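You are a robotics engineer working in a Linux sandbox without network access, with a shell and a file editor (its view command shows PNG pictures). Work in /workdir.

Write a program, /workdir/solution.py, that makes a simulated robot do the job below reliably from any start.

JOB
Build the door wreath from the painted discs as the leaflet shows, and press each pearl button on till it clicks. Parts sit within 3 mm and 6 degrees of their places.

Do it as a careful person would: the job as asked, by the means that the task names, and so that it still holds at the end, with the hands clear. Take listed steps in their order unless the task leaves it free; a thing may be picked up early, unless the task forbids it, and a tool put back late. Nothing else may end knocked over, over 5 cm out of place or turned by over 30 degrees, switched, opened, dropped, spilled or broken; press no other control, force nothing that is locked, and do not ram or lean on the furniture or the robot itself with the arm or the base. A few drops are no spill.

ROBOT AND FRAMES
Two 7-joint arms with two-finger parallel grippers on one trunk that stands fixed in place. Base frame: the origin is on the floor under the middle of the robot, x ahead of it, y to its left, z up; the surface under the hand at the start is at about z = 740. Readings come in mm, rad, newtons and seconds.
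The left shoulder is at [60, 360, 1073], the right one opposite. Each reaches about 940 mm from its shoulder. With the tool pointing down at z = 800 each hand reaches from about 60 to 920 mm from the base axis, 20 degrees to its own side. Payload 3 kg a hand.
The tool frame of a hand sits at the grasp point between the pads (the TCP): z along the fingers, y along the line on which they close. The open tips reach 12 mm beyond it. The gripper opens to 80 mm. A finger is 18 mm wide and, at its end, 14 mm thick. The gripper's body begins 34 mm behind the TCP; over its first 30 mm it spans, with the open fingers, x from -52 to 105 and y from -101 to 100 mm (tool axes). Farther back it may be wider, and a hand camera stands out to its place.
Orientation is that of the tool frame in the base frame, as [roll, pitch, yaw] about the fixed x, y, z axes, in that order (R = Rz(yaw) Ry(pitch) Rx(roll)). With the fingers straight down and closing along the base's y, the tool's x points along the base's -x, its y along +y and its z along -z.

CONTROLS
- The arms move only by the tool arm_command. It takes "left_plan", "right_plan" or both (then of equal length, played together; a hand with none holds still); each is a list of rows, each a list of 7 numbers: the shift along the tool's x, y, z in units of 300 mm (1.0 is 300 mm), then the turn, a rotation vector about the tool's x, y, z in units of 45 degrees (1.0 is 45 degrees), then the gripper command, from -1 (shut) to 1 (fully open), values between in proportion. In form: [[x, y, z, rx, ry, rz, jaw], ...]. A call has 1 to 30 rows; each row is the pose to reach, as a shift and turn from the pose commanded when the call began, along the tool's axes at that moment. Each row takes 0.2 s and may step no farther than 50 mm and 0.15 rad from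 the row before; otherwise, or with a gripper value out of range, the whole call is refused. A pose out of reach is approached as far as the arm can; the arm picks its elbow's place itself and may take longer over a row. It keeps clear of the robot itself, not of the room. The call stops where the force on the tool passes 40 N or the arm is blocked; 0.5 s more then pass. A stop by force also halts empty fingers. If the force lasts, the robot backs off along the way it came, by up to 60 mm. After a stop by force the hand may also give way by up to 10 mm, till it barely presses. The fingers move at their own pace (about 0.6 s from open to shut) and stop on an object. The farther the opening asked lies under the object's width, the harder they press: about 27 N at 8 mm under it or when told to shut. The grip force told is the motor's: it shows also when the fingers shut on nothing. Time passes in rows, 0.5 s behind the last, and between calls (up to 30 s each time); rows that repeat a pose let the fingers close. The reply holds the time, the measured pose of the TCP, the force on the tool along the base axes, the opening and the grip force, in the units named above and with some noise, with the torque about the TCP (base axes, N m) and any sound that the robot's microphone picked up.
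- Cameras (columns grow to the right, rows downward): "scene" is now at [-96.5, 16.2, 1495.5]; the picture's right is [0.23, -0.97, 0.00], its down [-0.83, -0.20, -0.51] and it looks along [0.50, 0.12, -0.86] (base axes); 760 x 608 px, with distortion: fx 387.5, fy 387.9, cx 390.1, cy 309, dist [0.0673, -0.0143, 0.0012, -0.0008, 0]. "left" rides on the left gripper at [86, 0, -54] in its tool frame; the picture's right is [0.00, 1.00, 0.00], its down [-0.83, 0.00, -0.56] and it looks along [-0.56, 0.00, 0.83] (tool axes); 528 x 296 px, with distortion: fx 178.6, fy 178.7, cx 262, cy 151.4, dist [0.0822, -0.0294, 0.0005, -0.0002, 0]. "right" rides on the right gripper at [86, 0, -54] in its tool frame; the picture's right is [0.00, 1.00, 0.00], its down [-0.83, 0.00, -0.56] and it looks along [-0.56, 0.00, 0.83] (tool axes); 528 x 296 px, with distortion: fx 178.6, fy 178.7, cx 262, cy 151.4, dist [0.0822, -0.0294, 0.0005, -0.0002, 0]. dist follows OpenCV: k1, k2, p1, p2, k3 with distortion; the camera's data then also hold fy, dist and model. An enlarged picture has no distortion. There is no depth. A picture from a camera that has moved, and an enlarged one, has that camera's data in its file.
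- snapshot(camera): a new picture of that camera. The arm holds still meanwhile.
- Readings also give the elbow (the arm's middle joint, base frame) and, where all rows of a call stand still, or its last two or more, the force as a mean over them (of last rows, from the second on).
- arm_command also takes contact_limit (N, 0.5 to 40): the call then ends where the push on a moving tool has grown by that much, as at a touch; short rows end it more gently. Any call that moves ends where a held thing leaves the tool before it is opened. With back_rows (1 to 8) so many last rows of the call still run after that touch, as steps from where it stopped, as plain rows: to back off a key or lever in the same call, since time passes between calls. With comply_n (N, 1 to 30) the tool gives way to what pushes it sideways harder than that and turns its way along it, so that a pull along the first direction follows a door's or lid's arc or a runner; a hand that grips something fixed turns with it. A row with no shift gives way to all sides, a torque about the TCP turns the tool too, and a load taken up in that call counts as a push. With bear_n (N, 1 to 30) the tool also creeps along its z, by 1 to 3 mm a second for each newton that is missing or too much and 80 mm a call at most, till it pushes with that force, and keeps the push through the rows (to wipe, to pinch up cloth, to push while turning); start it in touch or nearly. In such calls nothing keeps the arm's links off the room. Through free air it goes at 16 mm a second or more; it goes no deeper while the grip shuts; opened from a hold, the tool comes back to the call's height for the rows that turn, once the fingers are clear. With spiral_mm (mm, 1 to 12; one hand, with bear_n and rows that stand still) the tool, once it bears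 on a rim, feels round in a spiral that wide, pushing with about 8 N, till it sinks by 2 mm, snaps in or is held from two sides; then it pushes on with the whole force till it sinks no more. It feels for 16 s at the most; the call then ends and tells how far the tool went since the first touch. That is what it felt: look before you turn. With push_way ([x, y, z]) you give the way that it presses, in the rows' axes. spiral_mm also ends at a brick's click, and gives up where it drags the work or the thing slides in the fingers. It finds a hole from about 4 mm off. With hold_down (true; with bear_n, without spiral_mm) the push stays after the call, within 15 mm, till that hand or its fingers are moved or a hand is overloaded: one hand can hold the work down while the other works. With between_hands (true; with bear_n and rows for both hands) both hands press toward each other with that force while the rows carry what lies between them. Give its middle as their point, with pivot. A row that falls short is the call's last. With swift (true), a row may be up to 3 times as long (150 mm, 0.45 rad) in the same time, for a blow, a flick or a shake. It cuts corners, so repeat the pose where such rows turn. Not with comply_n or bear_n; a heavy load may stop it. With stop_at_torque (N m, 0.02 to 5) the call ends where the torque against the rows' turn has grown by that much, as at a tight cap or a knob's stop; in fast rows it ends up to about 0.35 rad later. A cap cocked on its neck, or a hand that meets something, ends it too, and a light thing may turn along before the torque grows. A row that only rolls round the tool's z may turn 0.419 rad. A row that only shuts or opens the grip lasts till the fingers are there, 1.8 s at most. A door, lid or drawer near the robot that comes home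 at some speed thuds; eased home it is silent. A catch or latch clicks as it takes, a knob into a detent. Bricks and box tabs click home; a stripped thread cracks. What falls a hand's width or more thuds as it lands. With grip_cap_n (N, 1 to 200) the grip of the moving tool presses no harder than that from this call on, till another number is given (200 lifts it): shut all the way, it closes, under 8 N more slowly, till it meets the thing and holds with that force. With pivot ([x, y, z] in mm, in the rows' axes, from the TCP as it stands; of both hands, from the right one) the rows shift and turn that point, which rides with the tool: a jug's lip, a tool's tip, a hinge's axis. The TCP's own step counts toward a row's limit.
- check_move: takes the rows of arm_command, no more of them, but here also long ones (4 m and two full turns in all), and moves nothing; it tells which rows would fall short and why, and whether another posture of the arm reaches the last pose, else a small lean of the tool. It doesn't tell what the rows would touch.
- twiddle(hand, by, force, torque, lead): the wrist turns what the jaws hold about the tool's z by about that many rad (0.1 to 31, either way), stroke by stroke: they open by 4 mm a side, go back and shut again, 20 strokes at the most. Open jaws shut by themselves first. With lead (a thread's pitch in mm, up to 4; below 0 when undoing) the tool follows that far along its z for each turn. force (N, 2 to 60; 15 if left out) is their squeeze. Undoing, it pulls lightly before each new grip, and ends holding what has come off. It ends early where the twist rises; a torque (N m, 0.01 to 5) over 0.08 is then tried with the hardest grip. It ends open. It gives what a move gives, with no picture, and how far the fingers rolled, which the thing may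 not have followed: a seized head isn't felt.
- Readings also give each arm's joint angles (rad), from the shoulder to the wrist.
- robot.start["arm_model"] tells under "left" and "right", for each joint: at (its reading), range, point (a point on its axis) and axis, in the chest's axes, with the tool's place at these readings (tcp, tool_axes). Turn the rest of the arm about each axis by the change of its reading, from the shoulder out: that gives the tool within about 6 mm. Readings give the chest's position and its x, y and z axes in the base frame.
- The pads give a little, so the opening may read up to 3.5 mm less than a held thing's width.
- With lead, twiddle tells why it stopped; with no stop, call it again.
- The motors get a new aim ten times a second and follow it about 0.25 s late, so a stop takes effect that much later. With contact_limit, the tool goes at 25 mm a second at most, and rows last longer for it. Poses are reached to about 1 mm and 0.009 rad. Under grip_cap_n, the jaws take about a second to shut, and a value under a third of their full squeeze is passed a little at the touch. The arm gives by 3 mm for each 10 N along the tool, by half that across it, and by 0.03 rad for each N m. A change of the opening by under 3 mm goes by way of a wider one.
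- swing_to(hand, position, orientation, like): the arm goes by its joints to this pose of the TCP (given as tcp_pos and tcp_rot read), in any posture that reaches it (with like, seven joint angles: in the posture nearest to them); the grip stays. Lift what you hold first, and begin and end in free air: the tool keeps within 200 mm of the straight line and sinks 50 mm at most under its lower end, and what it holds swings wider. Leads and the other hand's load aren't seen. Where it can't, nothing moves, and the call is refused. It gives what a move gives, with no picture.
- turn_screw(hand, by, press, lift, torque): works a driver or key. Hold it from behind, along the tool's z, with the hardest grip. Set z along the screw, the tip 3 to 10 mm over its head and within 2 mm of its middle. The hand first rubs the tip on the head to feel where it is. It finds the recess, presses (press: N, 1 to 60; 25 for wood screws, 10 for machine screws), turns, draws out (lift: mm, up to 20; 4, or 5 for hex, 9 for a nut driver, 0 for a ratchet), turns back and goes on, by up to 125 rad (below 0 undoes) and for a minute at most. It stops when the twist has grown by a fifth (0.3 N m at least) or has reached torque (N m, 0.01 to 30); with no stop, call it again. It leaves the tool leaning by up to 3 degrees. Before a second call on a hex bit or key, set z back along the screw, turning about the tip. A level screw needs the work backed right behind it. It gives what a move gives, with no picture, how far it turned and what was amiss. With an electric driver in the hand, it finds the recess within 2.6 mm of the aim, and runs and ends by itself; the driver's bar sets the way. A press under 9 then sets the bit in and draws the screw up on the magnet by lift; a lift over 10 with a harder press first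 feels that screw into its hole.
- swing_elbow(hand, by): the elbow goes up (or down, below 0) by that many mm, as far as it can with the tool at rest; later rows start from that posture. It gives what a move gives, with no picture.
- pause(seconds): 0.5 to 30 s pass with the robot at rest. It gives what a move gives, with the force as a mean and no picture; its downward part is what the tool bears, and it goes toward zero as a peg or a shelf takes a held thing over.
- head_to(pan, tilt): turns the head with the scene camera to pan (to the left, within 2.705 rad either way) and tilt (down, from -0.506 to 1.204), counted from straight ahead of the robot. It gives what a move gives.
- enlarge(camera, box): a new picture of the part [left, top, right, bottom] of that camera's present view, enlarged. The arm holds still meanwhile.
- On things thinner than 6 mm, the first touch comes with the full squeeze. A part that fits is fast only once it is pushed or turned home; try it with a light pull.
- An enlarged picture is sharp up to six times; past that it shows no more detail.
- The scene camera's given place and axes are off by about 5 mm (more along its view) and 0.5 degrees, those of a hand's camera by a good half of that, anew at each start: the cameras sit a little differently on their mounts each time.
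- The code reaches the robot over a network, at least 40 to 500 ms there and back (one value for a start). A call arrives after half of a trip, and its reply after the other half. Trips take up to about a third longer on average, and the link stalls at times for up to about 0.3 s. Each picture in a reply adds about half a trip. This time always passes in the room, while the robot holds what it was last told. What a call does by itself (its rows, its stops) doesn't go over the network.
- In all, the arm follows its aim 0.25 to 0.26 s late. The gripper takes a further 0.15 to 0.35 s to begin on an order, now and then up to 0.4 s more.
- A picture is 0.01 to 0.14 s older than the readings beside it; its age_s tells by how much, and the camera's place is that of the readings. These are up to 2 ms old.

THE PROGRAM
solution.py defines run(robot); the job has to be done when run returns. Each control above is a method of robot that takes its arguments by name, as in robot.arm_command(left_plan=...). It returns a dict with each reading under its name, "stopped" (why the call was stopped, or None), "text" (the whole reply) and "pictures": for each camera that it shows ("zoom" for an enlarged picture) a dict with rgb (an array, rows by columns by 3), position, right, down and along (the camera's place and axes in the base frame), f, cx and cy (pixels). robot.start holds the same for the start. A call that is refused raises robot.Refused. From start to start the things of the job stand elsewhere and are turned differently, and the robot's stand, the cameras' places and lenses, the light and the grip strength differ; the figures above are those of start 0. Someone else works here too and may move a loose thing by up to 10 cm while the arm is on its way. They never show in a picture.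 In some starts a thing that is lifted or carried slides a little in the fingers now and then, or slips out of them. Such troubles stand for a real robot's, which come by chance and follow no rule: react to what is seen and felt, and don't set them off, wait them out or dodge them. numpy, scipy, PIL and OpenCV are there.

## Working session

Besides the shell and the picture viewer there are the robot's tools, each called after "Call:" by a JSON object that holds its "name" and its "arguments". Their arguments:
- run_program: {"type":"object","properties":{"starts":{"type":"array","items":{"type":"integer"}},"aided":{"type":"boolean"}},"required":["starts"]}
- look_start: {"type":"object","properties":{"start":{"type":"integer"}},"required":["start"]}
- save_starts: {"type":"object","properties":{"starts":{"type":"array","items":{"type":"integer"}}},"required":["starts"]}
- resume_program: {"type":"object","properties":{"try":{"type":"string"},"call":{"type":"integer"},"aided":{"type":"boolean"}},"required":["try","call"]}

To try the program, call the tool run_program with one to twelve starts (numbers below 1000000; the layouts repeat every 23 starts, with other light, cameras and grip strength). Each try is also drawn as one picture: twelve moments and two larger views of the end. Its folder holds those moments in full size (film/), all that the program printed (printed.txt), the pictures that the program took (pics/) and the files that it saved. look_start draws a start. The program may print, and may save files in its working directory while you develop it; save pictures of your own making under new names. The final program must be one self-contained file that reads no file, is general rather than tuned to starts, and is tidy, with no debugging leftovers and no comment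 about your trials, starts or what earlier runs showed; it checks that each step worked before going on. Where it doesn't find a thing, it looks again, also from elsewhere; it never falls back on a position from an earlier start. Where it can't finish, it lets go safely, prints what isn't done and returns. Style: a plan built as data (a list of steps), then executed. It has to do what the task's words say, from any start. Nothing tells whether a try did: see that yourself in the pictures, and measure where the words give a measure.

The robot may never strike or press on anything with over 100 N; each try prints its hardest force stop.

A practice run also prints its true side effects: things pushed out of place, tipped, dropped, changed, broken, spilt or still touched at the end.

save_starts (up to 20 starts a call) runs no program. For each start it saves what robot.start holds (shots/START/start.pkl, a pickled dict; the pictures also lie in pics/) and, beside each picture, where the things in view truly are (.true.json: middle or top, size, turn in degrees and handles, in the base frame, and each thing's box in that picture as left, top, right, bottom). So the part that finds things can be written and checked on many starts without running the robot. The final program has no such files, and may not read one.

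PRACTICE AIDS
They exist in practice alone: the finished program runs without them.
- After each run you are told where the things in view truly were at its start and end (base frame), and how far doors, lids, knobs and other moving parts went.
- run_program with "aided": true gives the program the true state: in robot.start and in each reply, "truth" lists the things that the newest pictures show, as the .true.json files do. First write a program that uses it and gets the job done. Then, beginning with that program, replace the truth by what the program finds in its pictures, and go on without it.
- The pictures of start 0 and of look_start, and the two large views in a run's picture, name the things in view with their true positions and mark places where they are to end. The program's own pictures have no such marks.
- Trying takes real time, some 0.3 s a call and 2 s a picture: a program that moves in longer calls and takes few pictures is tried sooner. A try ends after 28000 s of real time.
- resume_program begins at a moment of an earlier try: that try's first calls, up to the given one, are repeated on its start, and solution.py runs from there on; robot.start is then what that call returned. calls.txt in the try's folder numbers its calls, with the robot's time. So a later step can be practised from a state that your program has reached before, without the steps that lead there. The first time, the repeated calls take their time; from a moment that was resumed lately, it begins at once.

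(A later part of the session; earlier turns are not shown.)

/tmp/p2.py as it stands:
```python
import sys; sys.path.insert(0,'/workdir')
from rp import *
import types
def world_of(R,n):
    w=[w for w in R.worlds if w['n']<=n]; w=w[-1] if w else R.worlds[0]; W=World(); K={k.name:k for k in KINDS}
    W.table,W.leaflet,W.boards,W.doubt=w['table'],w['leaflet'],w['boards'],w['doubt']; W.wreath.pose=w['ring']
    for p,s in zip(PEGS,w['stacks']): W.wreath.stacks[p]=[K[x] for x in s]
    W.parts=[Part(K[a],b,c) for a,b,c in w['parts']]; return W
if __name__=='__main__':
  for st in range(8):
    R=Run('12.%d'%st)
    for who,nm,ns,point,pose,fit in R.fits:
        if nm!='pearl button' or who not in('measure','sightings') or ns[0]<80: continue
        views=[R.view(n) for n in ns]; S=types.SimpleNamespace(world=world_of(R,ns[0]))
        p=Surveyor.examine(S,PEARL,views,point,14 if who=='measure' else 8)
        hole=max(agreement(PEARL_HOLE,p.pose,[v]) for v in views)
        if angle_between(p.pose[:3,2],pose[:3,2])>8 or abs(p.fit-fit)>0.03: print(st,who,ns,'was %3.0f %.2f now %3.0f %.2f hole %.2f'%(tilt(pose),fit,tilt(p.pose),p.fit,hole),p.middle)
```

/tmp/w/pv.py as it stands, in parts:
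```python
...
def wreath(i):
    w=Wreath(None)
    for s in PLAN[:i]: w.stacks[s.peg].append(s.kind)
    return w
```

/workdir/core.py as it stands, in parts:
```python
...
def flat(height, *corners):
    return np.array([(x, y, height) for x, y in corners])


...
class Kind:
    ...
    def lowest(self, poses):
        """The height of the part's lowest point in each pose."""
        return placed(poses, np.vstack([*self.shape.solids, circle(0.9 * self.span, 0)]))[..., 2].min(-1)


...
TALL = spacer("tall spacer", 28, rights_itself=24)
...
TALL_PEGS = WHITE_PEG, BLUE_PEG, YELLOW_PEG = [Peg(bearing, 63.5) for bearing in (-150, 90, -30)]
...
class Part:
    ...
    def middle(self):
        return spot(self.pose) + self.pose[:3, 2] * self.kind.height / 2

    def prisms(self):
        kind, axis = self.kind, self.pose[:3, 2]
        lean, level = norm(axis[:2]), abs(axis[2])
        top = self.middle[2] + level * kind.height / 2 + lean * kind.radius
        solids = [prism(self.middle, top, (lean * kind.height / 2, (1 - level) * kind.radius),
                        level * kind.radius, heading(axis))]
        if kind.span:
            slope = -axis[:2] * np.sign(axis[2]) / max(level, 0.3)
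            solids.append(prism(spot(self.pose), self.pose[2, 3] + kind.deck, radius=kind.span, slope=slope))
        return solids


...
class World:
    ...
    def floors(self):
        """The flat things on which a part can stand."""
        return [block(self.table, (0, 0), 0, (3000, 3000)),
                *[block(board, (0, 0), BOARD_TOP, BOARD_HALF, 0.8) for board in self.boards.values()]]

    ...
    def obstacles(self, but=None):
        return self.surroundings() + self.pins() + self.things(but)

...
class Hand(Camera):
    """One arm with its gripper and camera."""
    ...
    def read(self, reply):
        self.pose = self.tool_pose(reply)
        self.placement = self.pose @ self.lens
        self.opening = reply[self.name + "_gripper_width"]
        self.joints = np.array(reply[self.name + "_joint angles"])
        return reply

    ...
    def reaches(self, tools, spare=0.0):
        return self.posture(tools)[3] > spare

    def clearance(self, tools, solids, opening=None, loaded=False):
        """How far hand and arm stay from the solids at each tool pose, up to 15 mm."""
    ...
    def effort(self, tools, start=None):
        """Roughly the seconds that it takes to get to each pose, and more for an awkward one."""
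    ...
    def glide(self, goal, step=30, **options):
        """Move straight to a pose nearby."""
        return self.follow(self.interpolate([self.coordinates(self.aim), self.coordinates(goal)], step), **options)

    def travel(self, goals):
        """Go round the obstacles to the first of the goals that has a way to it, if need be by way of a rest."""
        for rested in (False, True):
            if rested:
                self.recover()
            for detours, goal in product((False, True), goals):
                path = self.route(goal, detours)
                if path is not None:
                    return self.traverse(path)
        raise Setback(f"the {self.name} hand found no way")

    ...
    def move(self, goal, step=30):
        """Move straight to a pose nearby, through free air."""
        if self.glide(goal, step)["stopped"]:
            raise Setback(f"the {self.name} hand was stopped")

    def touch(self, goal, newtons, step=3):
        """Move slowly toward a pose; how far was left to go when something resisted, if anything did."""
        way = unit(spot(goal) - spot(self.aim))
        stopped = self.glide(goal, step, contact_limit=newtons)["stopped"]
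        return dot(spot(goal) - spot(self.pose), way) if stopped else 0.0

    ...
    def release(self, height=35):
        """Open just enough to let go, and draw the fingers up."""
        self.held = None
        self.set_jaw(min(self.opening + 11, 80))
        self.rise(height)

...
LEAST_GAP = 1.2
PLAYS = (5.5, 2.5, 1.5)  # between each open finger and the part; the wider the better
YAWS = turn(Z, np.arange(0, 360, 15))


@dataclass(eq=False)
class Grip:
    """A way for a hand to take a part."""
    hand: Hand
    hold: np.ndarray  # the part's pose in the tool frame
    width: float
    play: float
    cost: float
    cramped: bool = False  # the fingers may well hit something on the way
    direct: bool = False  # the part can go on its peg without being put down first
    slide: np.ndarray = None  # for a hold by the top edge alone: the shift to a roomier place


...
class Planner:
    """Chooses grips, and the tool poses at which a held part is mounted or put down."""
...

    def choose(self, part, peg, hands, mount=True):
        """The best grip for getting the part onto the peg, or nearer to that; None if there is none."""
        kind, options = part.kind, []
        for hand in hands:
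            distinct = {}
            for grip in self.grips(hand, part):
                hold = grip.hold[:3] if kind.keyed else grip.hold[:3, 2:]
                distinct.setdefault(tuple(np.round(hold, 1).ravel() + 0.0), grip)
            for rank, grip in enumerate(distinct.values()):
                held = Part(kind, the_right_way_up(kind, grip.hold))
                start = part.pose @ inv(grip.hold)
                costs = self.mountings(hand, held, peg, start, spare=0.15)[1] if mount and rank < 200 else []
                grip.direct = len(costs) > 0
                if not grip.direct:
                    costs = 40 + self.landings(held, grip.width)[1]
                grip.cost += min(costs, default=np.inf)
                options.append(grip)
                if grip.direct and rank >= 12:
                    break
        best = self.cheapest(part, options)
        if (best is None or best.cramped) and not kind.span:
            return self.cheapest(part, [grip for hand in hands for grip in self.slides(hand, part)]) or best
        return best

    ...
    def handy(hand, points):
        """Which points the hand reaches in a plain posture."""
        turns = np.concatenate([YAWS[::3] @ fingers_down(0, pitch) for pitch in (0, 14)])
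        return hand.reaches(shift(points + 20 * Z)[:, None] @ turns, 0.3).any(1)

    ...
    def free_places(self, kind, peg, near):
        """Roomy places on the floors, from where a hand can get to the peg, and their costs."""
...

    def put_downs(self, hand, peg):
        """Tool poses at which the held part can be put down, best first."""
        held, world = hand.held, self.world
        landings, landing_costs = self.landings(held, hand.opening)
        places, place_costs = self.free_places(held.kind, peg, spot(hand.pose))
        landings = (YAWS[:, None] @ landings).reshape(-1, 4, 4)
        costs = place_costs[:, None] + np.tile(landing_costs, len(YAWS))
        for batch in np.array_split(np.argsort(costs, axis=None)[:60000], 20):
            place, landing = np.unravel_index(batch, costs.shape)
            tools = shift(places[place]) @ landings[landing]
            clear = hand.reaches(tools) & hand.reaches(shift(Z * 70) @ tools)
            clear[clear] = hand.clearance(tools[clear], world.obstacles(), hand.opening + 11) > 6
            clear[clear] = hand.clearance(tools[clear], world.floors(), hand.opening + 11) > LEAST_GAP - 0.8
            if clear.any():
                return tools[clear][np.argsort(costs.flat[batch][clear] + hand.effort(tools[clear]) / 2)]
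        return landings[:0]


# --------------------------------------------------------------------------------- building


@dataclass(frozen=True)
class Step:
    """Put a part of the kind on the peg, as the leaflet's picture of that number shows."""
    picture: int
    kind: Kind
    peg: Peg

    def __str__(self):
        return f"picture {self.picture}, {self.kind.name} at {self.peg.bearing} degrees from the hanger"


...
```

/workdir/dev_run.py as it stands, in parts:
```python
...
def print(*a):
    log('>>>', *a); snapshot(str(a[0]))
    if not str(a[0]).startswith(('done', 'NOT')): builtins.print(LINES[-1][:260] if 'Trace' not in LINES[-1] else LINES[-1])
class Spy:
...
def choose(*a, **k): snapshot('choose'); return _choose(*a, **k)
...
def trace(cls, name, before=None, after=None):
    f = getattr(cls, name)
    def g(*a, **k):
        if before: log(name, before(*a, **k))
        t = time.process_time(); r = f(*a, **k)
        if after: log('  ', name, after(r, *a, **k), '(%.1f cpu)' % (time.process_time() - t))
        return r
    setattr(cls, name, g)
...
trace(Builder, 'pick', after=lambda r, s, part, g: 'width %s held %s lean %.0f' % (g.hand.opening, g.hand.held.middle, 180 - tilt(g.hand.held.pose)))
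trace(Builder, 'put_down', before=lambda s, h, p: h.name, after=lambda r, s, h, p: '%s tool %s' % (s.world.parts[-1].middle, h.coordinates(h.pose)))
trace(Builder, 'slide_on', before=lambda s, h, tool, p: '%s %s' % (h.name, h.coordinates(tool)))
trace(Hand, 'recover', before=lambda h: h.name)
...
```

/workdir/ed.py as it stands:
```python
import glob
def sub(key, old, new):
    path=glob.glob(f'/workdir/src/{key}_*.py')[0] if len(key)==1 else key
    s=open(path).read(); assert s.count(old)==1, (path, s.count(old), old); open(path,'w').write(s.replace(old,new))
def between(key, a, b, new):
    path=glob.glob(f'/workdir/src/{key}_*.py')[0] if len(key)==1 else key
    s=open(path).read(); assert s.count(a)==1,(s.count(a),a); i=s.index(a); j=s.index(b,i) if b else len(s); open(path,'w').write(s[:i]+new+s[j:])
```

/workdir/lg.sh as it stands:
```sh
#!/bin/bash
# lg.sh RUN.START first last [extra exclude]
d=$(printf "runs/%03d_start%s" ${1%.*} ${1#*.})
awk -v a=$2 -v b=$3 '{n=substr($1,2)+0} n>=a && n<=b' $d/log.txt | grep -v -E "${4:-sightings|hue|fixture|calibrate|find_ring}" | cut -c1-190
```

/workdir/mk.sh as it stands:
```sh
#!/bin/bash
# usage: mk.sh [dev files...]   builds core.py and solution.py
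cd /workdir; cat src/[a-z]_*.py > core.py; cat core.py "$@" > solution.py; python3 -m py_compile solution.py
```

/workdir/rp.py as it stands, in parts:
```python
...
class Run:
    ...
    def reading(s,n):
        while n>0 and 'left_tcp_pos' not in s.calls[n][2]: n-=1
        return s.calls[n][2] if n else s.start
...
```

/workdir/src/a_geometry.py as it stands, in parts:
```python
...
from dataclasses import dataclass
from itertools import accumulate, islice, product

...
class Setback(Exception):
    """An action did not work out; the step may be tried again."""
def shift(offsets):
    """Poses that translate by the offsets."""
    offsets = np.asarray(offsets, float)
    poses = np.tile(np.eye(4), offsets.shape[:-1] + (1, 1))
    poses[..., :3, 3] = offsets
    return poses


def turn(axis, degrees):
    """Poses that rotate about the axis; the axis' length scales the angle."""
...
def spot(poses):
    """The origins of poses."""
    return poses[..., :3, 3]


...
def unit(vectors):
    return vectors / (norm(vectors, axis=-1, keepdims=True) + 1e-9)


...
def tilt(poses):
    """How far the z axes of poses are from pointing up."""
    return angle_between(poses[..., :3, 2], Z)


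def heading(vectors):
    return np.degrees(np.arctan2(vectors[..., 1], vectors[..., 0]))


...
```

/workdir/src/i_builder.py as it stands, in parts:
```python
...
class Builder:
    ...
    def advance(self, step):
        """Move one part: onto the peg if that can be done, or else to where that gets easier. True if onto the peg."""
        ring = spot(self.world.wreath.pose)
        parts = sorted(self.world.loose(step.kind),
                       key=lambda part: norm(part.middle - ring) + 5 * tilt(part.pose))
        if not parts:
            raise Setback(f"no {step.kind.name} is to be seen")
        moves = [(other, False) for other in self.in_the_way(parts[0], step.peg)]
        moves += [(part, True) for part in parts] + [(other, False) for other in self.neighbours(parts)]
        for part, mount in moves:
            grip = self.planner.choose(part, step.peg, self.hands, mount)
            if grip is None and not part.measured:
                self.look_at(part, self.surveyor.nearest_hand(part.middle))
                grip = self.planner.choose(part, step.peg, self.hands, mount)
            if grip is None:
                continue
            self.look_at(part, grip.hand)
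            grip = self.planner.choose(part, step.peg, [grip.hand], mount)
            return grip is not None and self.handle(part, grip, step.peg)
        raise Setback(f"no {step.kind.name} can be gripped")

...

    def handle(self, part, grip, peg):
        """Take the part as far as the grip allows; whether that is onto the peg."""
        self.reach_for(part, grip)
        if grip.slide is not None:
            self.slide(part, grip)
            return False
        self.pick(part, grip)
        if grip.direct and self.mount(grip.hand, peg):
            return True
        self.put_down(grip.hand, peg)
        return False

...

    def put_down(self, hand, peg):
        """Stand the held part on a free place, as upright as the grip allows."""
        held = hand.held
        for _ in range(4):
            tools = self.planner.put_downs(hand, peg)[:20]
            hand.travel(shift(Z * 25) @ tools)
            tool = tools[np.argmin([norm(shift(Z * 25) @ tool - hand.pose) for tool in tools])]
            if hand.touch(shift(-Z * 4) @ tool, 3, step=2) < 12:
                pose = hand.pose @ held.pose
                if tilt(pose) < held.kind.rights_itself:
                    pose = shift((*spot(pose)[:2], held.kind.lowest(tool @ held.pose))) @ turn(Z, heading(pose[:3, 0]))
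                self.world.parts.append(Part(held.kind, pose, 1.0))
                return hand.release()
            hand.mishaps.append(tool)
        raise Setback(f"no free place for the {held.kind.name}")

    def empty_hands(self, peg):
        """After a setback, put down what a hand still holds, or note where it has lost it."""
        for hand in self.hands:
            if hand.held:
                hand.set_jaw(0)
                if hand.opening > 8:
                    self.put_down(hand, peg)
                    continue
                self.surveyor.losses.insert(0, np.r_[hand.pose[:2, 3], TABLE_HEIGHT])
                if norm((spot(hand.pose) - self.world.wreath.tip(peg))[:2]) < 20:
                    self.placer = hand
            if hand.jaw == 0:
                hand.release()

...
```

```bash
cd /workdir && sed -i 's/^from itertools import accumulate, islice, product$/from itertools import accumulate, islice, product\nfrom operator import itemgetter/' src/a_geometry.py && ./lg.sh 19.102 290 520 'hue|touch|sightings|measure|check_|track|seat|confirm' | cut -c1-200 | head -40; python3 - <<'EOF'
import sys; sys.path.insert(0,'/tmp')
from p2 import *
R=Run('19.102')
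W=world_of(R,520); print(W.table, spot(W.leaflet), spot(W.wreath.pose), heading(W.wreath.pose[:3,0])); print([(p.kind.name,p.middle.round(),round(tilt(p.pose))) for p in W.parts]); print({k:spot(b) for k,b in W.boards.items()})
EOF
```

```text
[292 393s] >>> done: picture 3, violet disc at -90 degrees from the hanger
[292 393s]    choose tall spacer at [ 495.  -281.   763.2] tilt 0: right direct True cost 2.3 width 21.8 play 5.5 tool [ 495.  -281.   775.2  -10.3    0.     0. ] (3.0 cpu)
[296 404s]    choose tall spacer at [ 495.1 -280.9  763.2] tilt 0: right direct True cost 1.5 width 21.8 play 5.5 tool [ 495.1 -280.9  775.2  -17.8    0.    -0. ] (1.6 cpu)
[304 417s]    pick width 19.8 held [-0.1  0.  12.5] lean 0 (0.0 cpu)
[310 425s] slide_on right [376.7 127.9 780.9  27.9   0.4   0.2]
[318 438s] >>> done: picture 4, tall spacer at -150 degrees from the hanger
[318 438s]    choose tall spacer at [608.5 -14.9 750.9] tilt 90: right direct False cost 2.0 width 29.9 play 4 tool [608.5 -14.9 762.5 -32.2  -0.   -0. ] SLIDE [-24.7  24.7   0. ] (1.2 cpu)
[322 449s]    choose tall spacer at [608.  -14.8 750.9] tilt 90: right direct False cost 3.1 width 29.8 play 4 tool [608.  -14.8 762.5 -32.2  -0.   -0. ] SLIDE [-24.7  24.7   0. ] (0.6 cpu)
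[330 472s]    choose tall spacer at [583.2  10.3 750.9] tilt 90: right direct False cost 70.1 width 28.0 play 5.5 tool [583.2  10.3 760.9 -30.3  -0.   -0. ] (0.4 cpu)
[334 478s]    choose tall spacer at [584.5  10.3 750.9] tilt 90: right direct False cost 71.2 width 28.0 play 5.5 tool [584.5  10.3 754.9 -35.1  -0.   -0. ] (0.2 cpu)
[341 491s]    pick width 27.6 held [-0.   0.   4.2] lean 90 (0.0 cpu)
[341 491s] put_down right
[345 501s]    put_down [592.8   1.9 751.2] tool [592.4   1.4 790.3 -34.1   0.   -2.5] (0.4 cpu)
[345 501s]    choose tall spacer at [592.8   1.9 751.2] tilt 90: right direct False cost 70.1 width 28.0 play 5.5 tool [592.8   1.9 761.2 -33.9  -0.1  -0. ] (0.4 cpu)
[349 508s]    choose tall spacer at [593.2   0.9 750.9] tilt 90: right direct False cost 71.6 width 28.0 play 5.5 tool [593.2   0.9 760.9 -33.9   0.    0. ] (0.2 cpu)
[356 522s]    pick width 27.6 held [-0.1  0.   9.7] lean 90 (0.0 cpu)
[356 522s] put_down right
[360 532s]    put_down [592.8   2.3 751. ] tool [592.3   1.6 795.9 -34.4   0.    0.2] (0.4 cpu)
[360 532s]    choose tall spacer at [592.8   2.3 751. ] tilt 90: right direct False cost 70.1 width 28.0 play 5.5 tool [592.8   2.3 761.  -34.6   0.1  -0. ] (0.4 cpu)
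[364 540s]    choose tall spacer at [592.7   2.  750.9] tilt 90: right direct False cost 71.6 width 28.0 play 5.5 tool [592.7   2.  754.9 -34.5  -0.    0. ] (0.2 cpu)
[371 554s]    pick width 28.1 held [-0.1  0.   3.9] lean 90 (0.0 cpu)
[371 554s] put_down right
[375 563s]    put_down [592.1   1.2 751. ] tool [592.3   1.5 789.8 -34.3  -0.4   0. ] (0.3 cpu)
[375 563s]    choose tall spacer at [592.1   1.2 751. ] tilt 90: right direct False cost 70.1 width 28.0 play 5.5 tool [592.1   1.2 761.  -34.3  -0.1   0. ] (0.4 cpu)
[379 571s]    choose tall spacer at [592.3   1.1 750.9] tilt 90: right direct False cost 71.6 width 28.0 play 5.5 tool [592.3   1.1 754.9 -34.4  -0.    0. ] (0.2 cpu)
[386 585s]    pick width 28.1 held [-0.2  0.   3.8] lean 90 (0.0 cpu)
[386 585s] put_down right
[390 594s]    put_down [592.6   1.4 750.7] tool [592.    1.5 789.1 -34.4   0.    0.1] (0.3 cpu)
[390 594s]    choose tall spacer at [592.6   1.4 750.7] tilt 90: right direct False cost 70.1 width 28.0 play 5.5 tool [592.6   1.4 760.7 -34.5  -0.1   0. ] (0.4 cpu)
[394 602s]    choose tall spacer at [595.4   1.3 750.9] tilt 90: right direct False cost 71.6 width 28.0 play 5.5 tool [595.4   1.3 754.9 -33.9  -0.   -0. ] (0.3 cpu)
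[401 616s]    pick width 27.7 held [-0.   0.   4.2] lean 90 (0.0 cpu)
[401 616s] put_down right
[405 625s]    put_down [592.3   1.2 750.9] tool [592.1   1.4 790.1 -34.4  -0.1   0.1] (0.3 cpu)
[405 625s]    choose tall spacer at [592.3   1.2 750.9] tilt 90: right direct False cost 70.1 width 28.0 play 5.5 tool [592.3   1.2 760.9 -34.6  -0.1   0. ] (0.5 cpu)
[409 633s]    choose tall spacer at [593.2  -3.8 750.9] tilt 90: right direct False cost 71.6 width 28.0 play 5.5 tool [593.2  -3.8 760.9 -33.9   0.   -0. ] (0.2 cpu)
[416 647s]    pick width 27.5 held [-0.2  0.  10. ] lean 90 (0.0 cpu)
[416 647s] put_down right
[420 656s]    put_down [592.4   2.2 751.2] tool [591.6   1.5 796.7 -34.2  -0.2  -5.4] (0.3 cpu)
[420 656s]    choose tall spacer at [592.4   2.2 751.2] tilt 90: right direct False cost 65.6 width 21.8 play 2.5 tool [589.7  -4.6 761.5  57.9  14.1 -14.7] (0.4 cpu)
[424 664s]    choose tall spacer at [593.3   1.9 750.9] tilt 90: right direct False cost 71.6 width 28.0 play 5.5 tool [593.3   1.9 754.9 -34.4  -0.    0. ] (0.2 cpu)
[[  1.    -0.    -0.   447.34]
 [  0.     1.     0.   136.65]
 [  0.    -0.     1.   740.  ]
 [  0.     0.     0.     1.  ]] [646.82 157.1  740.03] [461.36 175.4  740.  ] -0.48444882144572504
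[('bow', array([574., 426., 758.]), 0), ('pearl button', array([334., 333., 757.]), 0), ('pearl button', array([297., 334., 757.]), 0), ('pearl button', array([273., 133., 748.]), 0), ('pearl button', array([406., 525., 757.]), 0), ('blue disc', array([ 456., -110.,  756.]), 0), ('butterfly', array([ 574., -110.,  758.]), 0), ('tall spacer', array([ 266., -116.,  751.]), 90), ('pearl button', array([278.,  82., 748.]), 0), ('white disc', array([ 593., -295.,  756.]), 0), ('yellow disc', array([ 322., -342.,  753.]), 6), ('pearl button', array([ 445., -355.,  748.]), 0), ('tall spacer', array([593.,   2., 751.]), 90)]
{1: array([455.49, 455.38, 739.97]), -1: array([ 455.77, -175.65,  740.03])}
```

```bash
cd /workdir && python3 - <<'EOF'
from ed import *
sub('e','''        if self.glide(goal, step)["stopped"]:
            raise Setback(f"the {self.name} hand was stopped")''','''        stopped = self.glide(goal, step)["stopped"]
        if stopped:
            raise Setback(f"the {self.name} hand was stopped: {stopped}")''')
sub('d','''    def prisms(self):
        kind, axis = self.kind, self.pose[:3, 2]
''','''    def let_go(self, tool):
        """The held part as it comes to rest from the tool pose: upright, or else on its side."""
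        kind, pose = self.kind, tool @ self.pose
        fall = 90 * (tilt(pose) > kind.rights_itself) - tilt(pose)
        rest = shift(spot(pose)) @ turn(unit(np.cross(Z, pose[:3, 2])), fall) @ shift(-spot(pose)) @ pose
        return Part(kind, shift(Z * (kind.lowest(pose) - kind.lowest(rest))) @ rest, 1.0)

    def prisms(self):
        kind, axis = self.kind, self.pose[:3, 2]
''')
sub('h','''    slide: np.ndarray = None''','''    rights: bool = False  # or else it can be put down upright
    slide: np.ndarray = None''')
sub('h','''                    costs = 40 + self.landings(held, grip.width)[1]
''','''                    landings, costs = self.landings(held, grip.width)
                    grip.rights = (tilt(landings @ held.pose) < kind.rights_itself).any()
                    costs = costs + 40
''')
between('h','    def put_downs(self, hand, peg):',None,'''    def put_downs(self, hand, peg):
        """Tool poses at which the held part can be put down, best first. Each leaves it lying differently."""
        held, world, distinct = hand.held, self.world, {}
        landings, landing_costs = self.landings(held, hand.opening)
        places, place_costs = self.free_places(held.kind, peg, spot(hand.pose))
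        landings = (YAWS[:, None] @ landings).reshape(-1, 4, 4)
        costs = place_costs[:, None] + np.tile(landing_costs, len(YAWS))
        for batch in np.array_split(np.argsort(costs, axis=None)[:60000], 20):
            place, landing = np.unravel_index(batch, costs.shape)
            tools = shift(places[place]) @ landings[landing]
            clear = hand.reaches(tools) & hand.reaches(shift(Z * 70) @ tools)
            clear[clear] = hand.clearance(tools[clear], world.obstacles(), hand.opening + 11) > 6
            clear[clear] = hand.clearance(tools[clear], world.floors(), hand.opening + 11) > LEAST_GAP - 0.8
            if clear.any():
                for tool in tools[clear][np.argsort(costs.flat[batch][clear] + hand.effort(tools[clear]) / 2)]:
                    axis, origin = (tool @ held.pose)[:2, 2:].T
                    distinct.setdefault(tuple(np.round(np.r_[0.8 * axis, origin / 90]) + 0.0), tool)
            if len(distinct) >= PUT_DOWNS:
                break
        return np.reshape(list(distinct.values())[:PUT_DOWNS], (-1, 4, 4))

    def onward(self, held, tools, peg):
        """The put-downs, led by the first from which the part can be taken further with ease."""
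        for rank, tool in enumerate(tools):
            grip = self.choose(held.let_go(tool), peg, self.hands)
            lying = tilt(tools[0] @ held.pose) > held.kind.rights_itself
            if grip and grip.play == PLAYS[0] and (grip.direct or (lying and grip.rights)):
                return np.roll(tools, -rank, axis=0)
        return tools

''')
sub('h','''YAWS = turn(Z, np.arange(0, 360, 15))
''','''YAWS = turn(Z, np.arange(0, 360, 15))
PUT_DOWNS = 20  # how many ways to put a part down are weighed
''')
sub('i','self.handle(part, grip, step.peg)','self.handle(part, grip, step.peg, mount)')
sub('i','def handle(self, part, grip, peg):','def handle(self, part, grip, peg, wanted):')
sub('i','''        self.put_down(grip.hand, peg)
        return False''','''        self.put_down(grip.hand, peg, wanted)
        return False''')
between('i','    def put_down(self, hand, peg):','    def empty_hands','''    def put_down(self, hand, peg, wanted=False):
        """Stand the held part on a free place, as upright as the grip allows. One that is wanted has to lie handy."""
        held = hand.held
        for _ in range(4):
            tools = self.planner.put_downs(hand, peg)
            if wanted:
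                tools = self.planner.onward(held, tools, peg)
            hand.travel(shift(Z * 25) @ tools)
            tool = tools[np.argmin([norm(shift(Z * 25) @ tool - hand.pose) for tool in tools])]
            if hand.touch(shift(-Z * 4) @ tool, 3, step=2) < 12:
                self.world.parts.append(held.let_go(tool))
                return hand.release()
            hand.mishaps.append(tool)
        raise Setback(f"no free place for the {held.kind.name}")

''')
s=open('src/i_builder.py').read()
a=s.index('        moves = [(other, False)'); b=s.index('        raise Setback(f"no {step.kind.name} can be gripped")')
s=s[:a]+s[a:b].replace('mount','wanted')+s[b:]
open('src/i_builder.py','w').write(s)
sub('h','def choose(self, part, peg, hands, mount=True):','def choose(self, part, peg, hands, wanted=True):')
sub('h','if mount and rank','if wanted and rank')
sub('h','"""The best grip for getting the part onto the peg, or nearer to that; None if there is none."""','"""The best grip for getting a wanted part toward the peg, or another out of the way; None if there is none."""')
sub('dev_run.py',"before=lambda s, h, p: h.name, after=lambda r, s, h, p:","before=lambda s, h, *p: h.name, after=lambda r, s, h, *p:")
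sub('dev_run.py',"trace(Builder, 'slide_on'","trace(Planner, 'onward', after=lambda r, s, held, tools, peg: 'rank %d of %d' % ([k for k in range(len(tools)) if (tools[k] == r[0]).all()][0], len(tools)) if len(tools) else 'none')\ntrace(Builder, 'slide_on'")
EOF
awk 'length>120{print FILENAME": "FNR}' src/*.py; ./mk.sh dev_run.py; sed -n 24,60p src/a_geometry.py; sed -n 50,75p src/i_builder.py
```

```text
def shift(offsets):
    """Poses that translate by the offsets."""
    offsets = np.asarray(offsets, float)
    poses = np.tile(np.eye(4), offsets.shape[:-1] + (1, 1))
    poses[..., :3, 3] = offsets
    return poses


def turn(axis, degrees):
    """Poses that rotate about the axis; the axis' length scales the angle."""
    vectors = np.radians(degrees)[..., None] * axis
    poses = shift(np.zeros_like(vectors))
    matrices = Rotation.from_rotvec(vectors.reshape(-1, 3)).as_matrix()
    poses[..., :3, :3] = matrices.reshape(vectors.shape + (3,))
    return poses


def spot(poses):
    """The origins of poses."""
    return poses[..., :3, 3]


def placed(poses, points):
    """Points given in the frames of the poses, in the outer frame."""
    return points @ np.swapaxes(poses[..., :3, :3], -1, -2) + spot(poses)[..., None, :]


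def unit(vectors):
    return vectors / (norm(vectors, axis=-1, keepdims=True) + 1e-9)


def dot(a, b):
    return (a * b).sum(-1)


def angle_between(a, b):
                    self.placer = None
                if self.advance(step) and self.check(step):
                    return True
            except (Setback, self.robot.Refused) as setback:
                print(f"{step}: {setback}")
                self.unsure = True
        return False

    def advance(self, step):
        """Move one part: onto the peg if that can be done, or else to where that gets easier. True if onto the peg."""
        ring = spot(self.world.wreath.pose)
        parts = sorted(self.world.loose(step.kind),
                       key=lambda part: norm(part.middle - ring) + 5 * tilt(part.pose))
        if not parts:
            raise Setback(f"no {step.kind.name} is to be seen")
        moves = [(other, False) for other in self.in_the_way(parts[0], step.peg)]
        moves += [(part, True) for part in parts] + [(other, False) for other in self.neighbours(parts)]
        for part, wanted in moves:
            grip = self.planner.choose(part, step.peg, self.hands, wanted)
            if grip is None and not part.measured:
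                self.look_at(part, self.surveyor.nearest_hand(part.middle))
                grip = self.planner.choose(part, step.peg, self.hands, wanted)
            if grip is None:
                continue
            self.look_at(part, grip.hand)
            grip = self.planner.choose(part, step.peg, [grip.hand], wanted)
```

```bash
cd /workdir && python3 - <<'EOF'
from ed import *
sub('e','''    def travel(self, goals):
        """Go round the obstacles to the first of the goals that has a way to it, if need be by way of a rest."""
''','''    def travel(self, goals, choosy=False):
        """Go round the obstacles to the first of the goals that has a way to it, if need be by way of a rest.

        Unless choosy, a straight way to a later goal is preferred to a detour.
        """
''')
sub('e','for detours, goal in product((False, True), goals):','for detours, goal in product((choosy, True)[choosy:], goals):')
sub('e','product((choosy, True)[choosy:], goals):','product([True] if choosy else [False, True], goals):')
sub('i','hand.travel(shift(Z * 25) @ tools)','hand.travel(shift(Z * 25) @ tools, choosy=True)')
EOF
./mk.sh dev_run.py; cat > /tmp/w/t1.py <<'EOF'
import sys,time; sys.path.insert(0,'/tmp')
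from p2 import *
R=Run('19.102')
n=341
W=world_of(R,n); W.parts=[p for p in W.parts if not (p.kind is TALL and p.middle[0]>560)]
rob=types.SimpleNamespace(start=R.start)
H=[Hand(rob,s,W) for s in('left','right')]
for h in H: h.read(R.reading(n)); h.aim=h.pose
h=H[1]
w=[w for w in R.worlds if w['n']<=n][-1]
pose=[b for a,b,c in w['parts'] if a=='tall spacer' and b[0,3]>560][0]
h.held=Part(TALL,inv(shift(-Z*44)@h.pose)@pose); print(h.held.middle, tilt(h.pose@h.held.pose))
P=Planner(W,H); peg=TALL_PEGS[1]
t=time.time(); T=P.put_downs(h,peg); print(time.time()-t)
for tool in T:
    p=h.held.let_go(tool); t=time.time(); g=P.choose(p,peg,H)
    print(p.middle, p.pose[:3,2], None if g is None else (g.hand.name,g.direct,g.rights,g.play,round(g.cost,1)), round(time.time()-t,1))
T=P.onward(h.held,T,peg); print(spot(T[0]))
EOF
python3 /tmp/w/t1.py
```

```text
[-0.43 -0.48  3.73] 89.99994502135866
0.28119683265686035
[592.46   1.78 750.9 ] [ 0. -1.  0.] ('right', False, np.False_, np.float64(5.5), np.float64(70.1)) 0.4
[ 682.59 -148.14  750.93] [-0.86 -0.5   0.  ] ('right', False, np.True_, np.float64(5.5), np.float64(52.2)) 0.6
[ 682.61 -163.14  750.93] [-0.7  -0.71  0.  ] ('right', False, np.True_, np.float64(5.5), np.float64(52.3)) 0.5
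[ 682.59 -148.14  750.93] [ 0.5  -0.86  0.  ] ('right', True, False, np.float64(5.5), np.float64(28.1)) 0.7
[ 682.57 -118.14  750.95] [ 0.71 -0.7   0.  ] ('right', True, False, np.float64(5.5), np.float64(27.4)) 0.4
[ 532.63 -193.27  760.13] [-0.26 -0.97  0.  ] ('left', False, np.True_, np.float64(5.5), np.float64(49.6)) 0.8
[ 682.58 -133.14  750.94] [-0.86 -0.5   0.  ] ('right', False, np.True_, np.float64(5.5), np.float64(52.2)) 0.6
[ 682.58 -133.14  750.92] [ 0.5  -0.86  0.  ] ('right', True, False, np.float64(5.5), np.float64(17.5)) 0.6
[ 697.58 -133.13  750.93] [ 0.71 -0.7   0.  ] ('right', False, np.True_, np.float64(5.5), np.float64(49.5)) 0.4
[ 532.63 -193.27  760.12] [-0.7  -0.71  0.  ] ('left', False, np.True_, np.float64(5.5), np.float64(49.1)) 0.9
[ 682.59 -148.14  750.93] [ 0.71 -0.7   0.  ] ('right', True, False, np.float64(5.5), np.float64(28.6)) 0.5
[ 532.63 -193.27  760.12] [-0.86 -0.5   0.  ] ('left', False, np.True_, np.float64(5.5), np.float64(48.7)) 1.1
[ 697.59 -148.13  750.93] [ 0.71 -0.7   0.  ] ('right', False, np.True_, np.float64(5.5), np.float64(48.7)) 0.5
[ 682.57 -118.14  750.95] [ 0.87 -0.5   0.  ] ('right', False, np.False_, np.float64(5.5), np.float64(71.5)) 0.3
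[ 697.57 -118.13  750.96] [ 0.87 -0.5   0.  ] ('right', False, np.False_, np.float64(5.5), np.float64(71.5)) 0.2
[ 532.63 -193.27  760.13] [ 0.71 -0.7   0.  ] ('right', False, np.True_, np.float64(5.5), np.float64(50.4)) 1.0
[ 682.59 -148.14  750.93] [ 0.87 -0.5   0.  ] ('right', False, np.True_, np.float64(5.5), np.float64(51.9)) 0.4
[ 697.59 -148.13  750.93] [ 0.87 -0.5   0.  ] ('right', False, np.True_, np.float64(5.5), np.float64(52.5)) 0.4
[ 532.63 -193.27  760.13] [ 0.87 -0.5   0.  ] ('right', False, np.True_, np.float64(5.5), np.float64(48.9)) 1.0
[592.46   1.78 750.91] [0.5  0.87 0.  ] ('left', False, np.True_, np.float64(5.5), np.float64(58.6)) 0.4
[ 682.8  -147.53  754.68]
```

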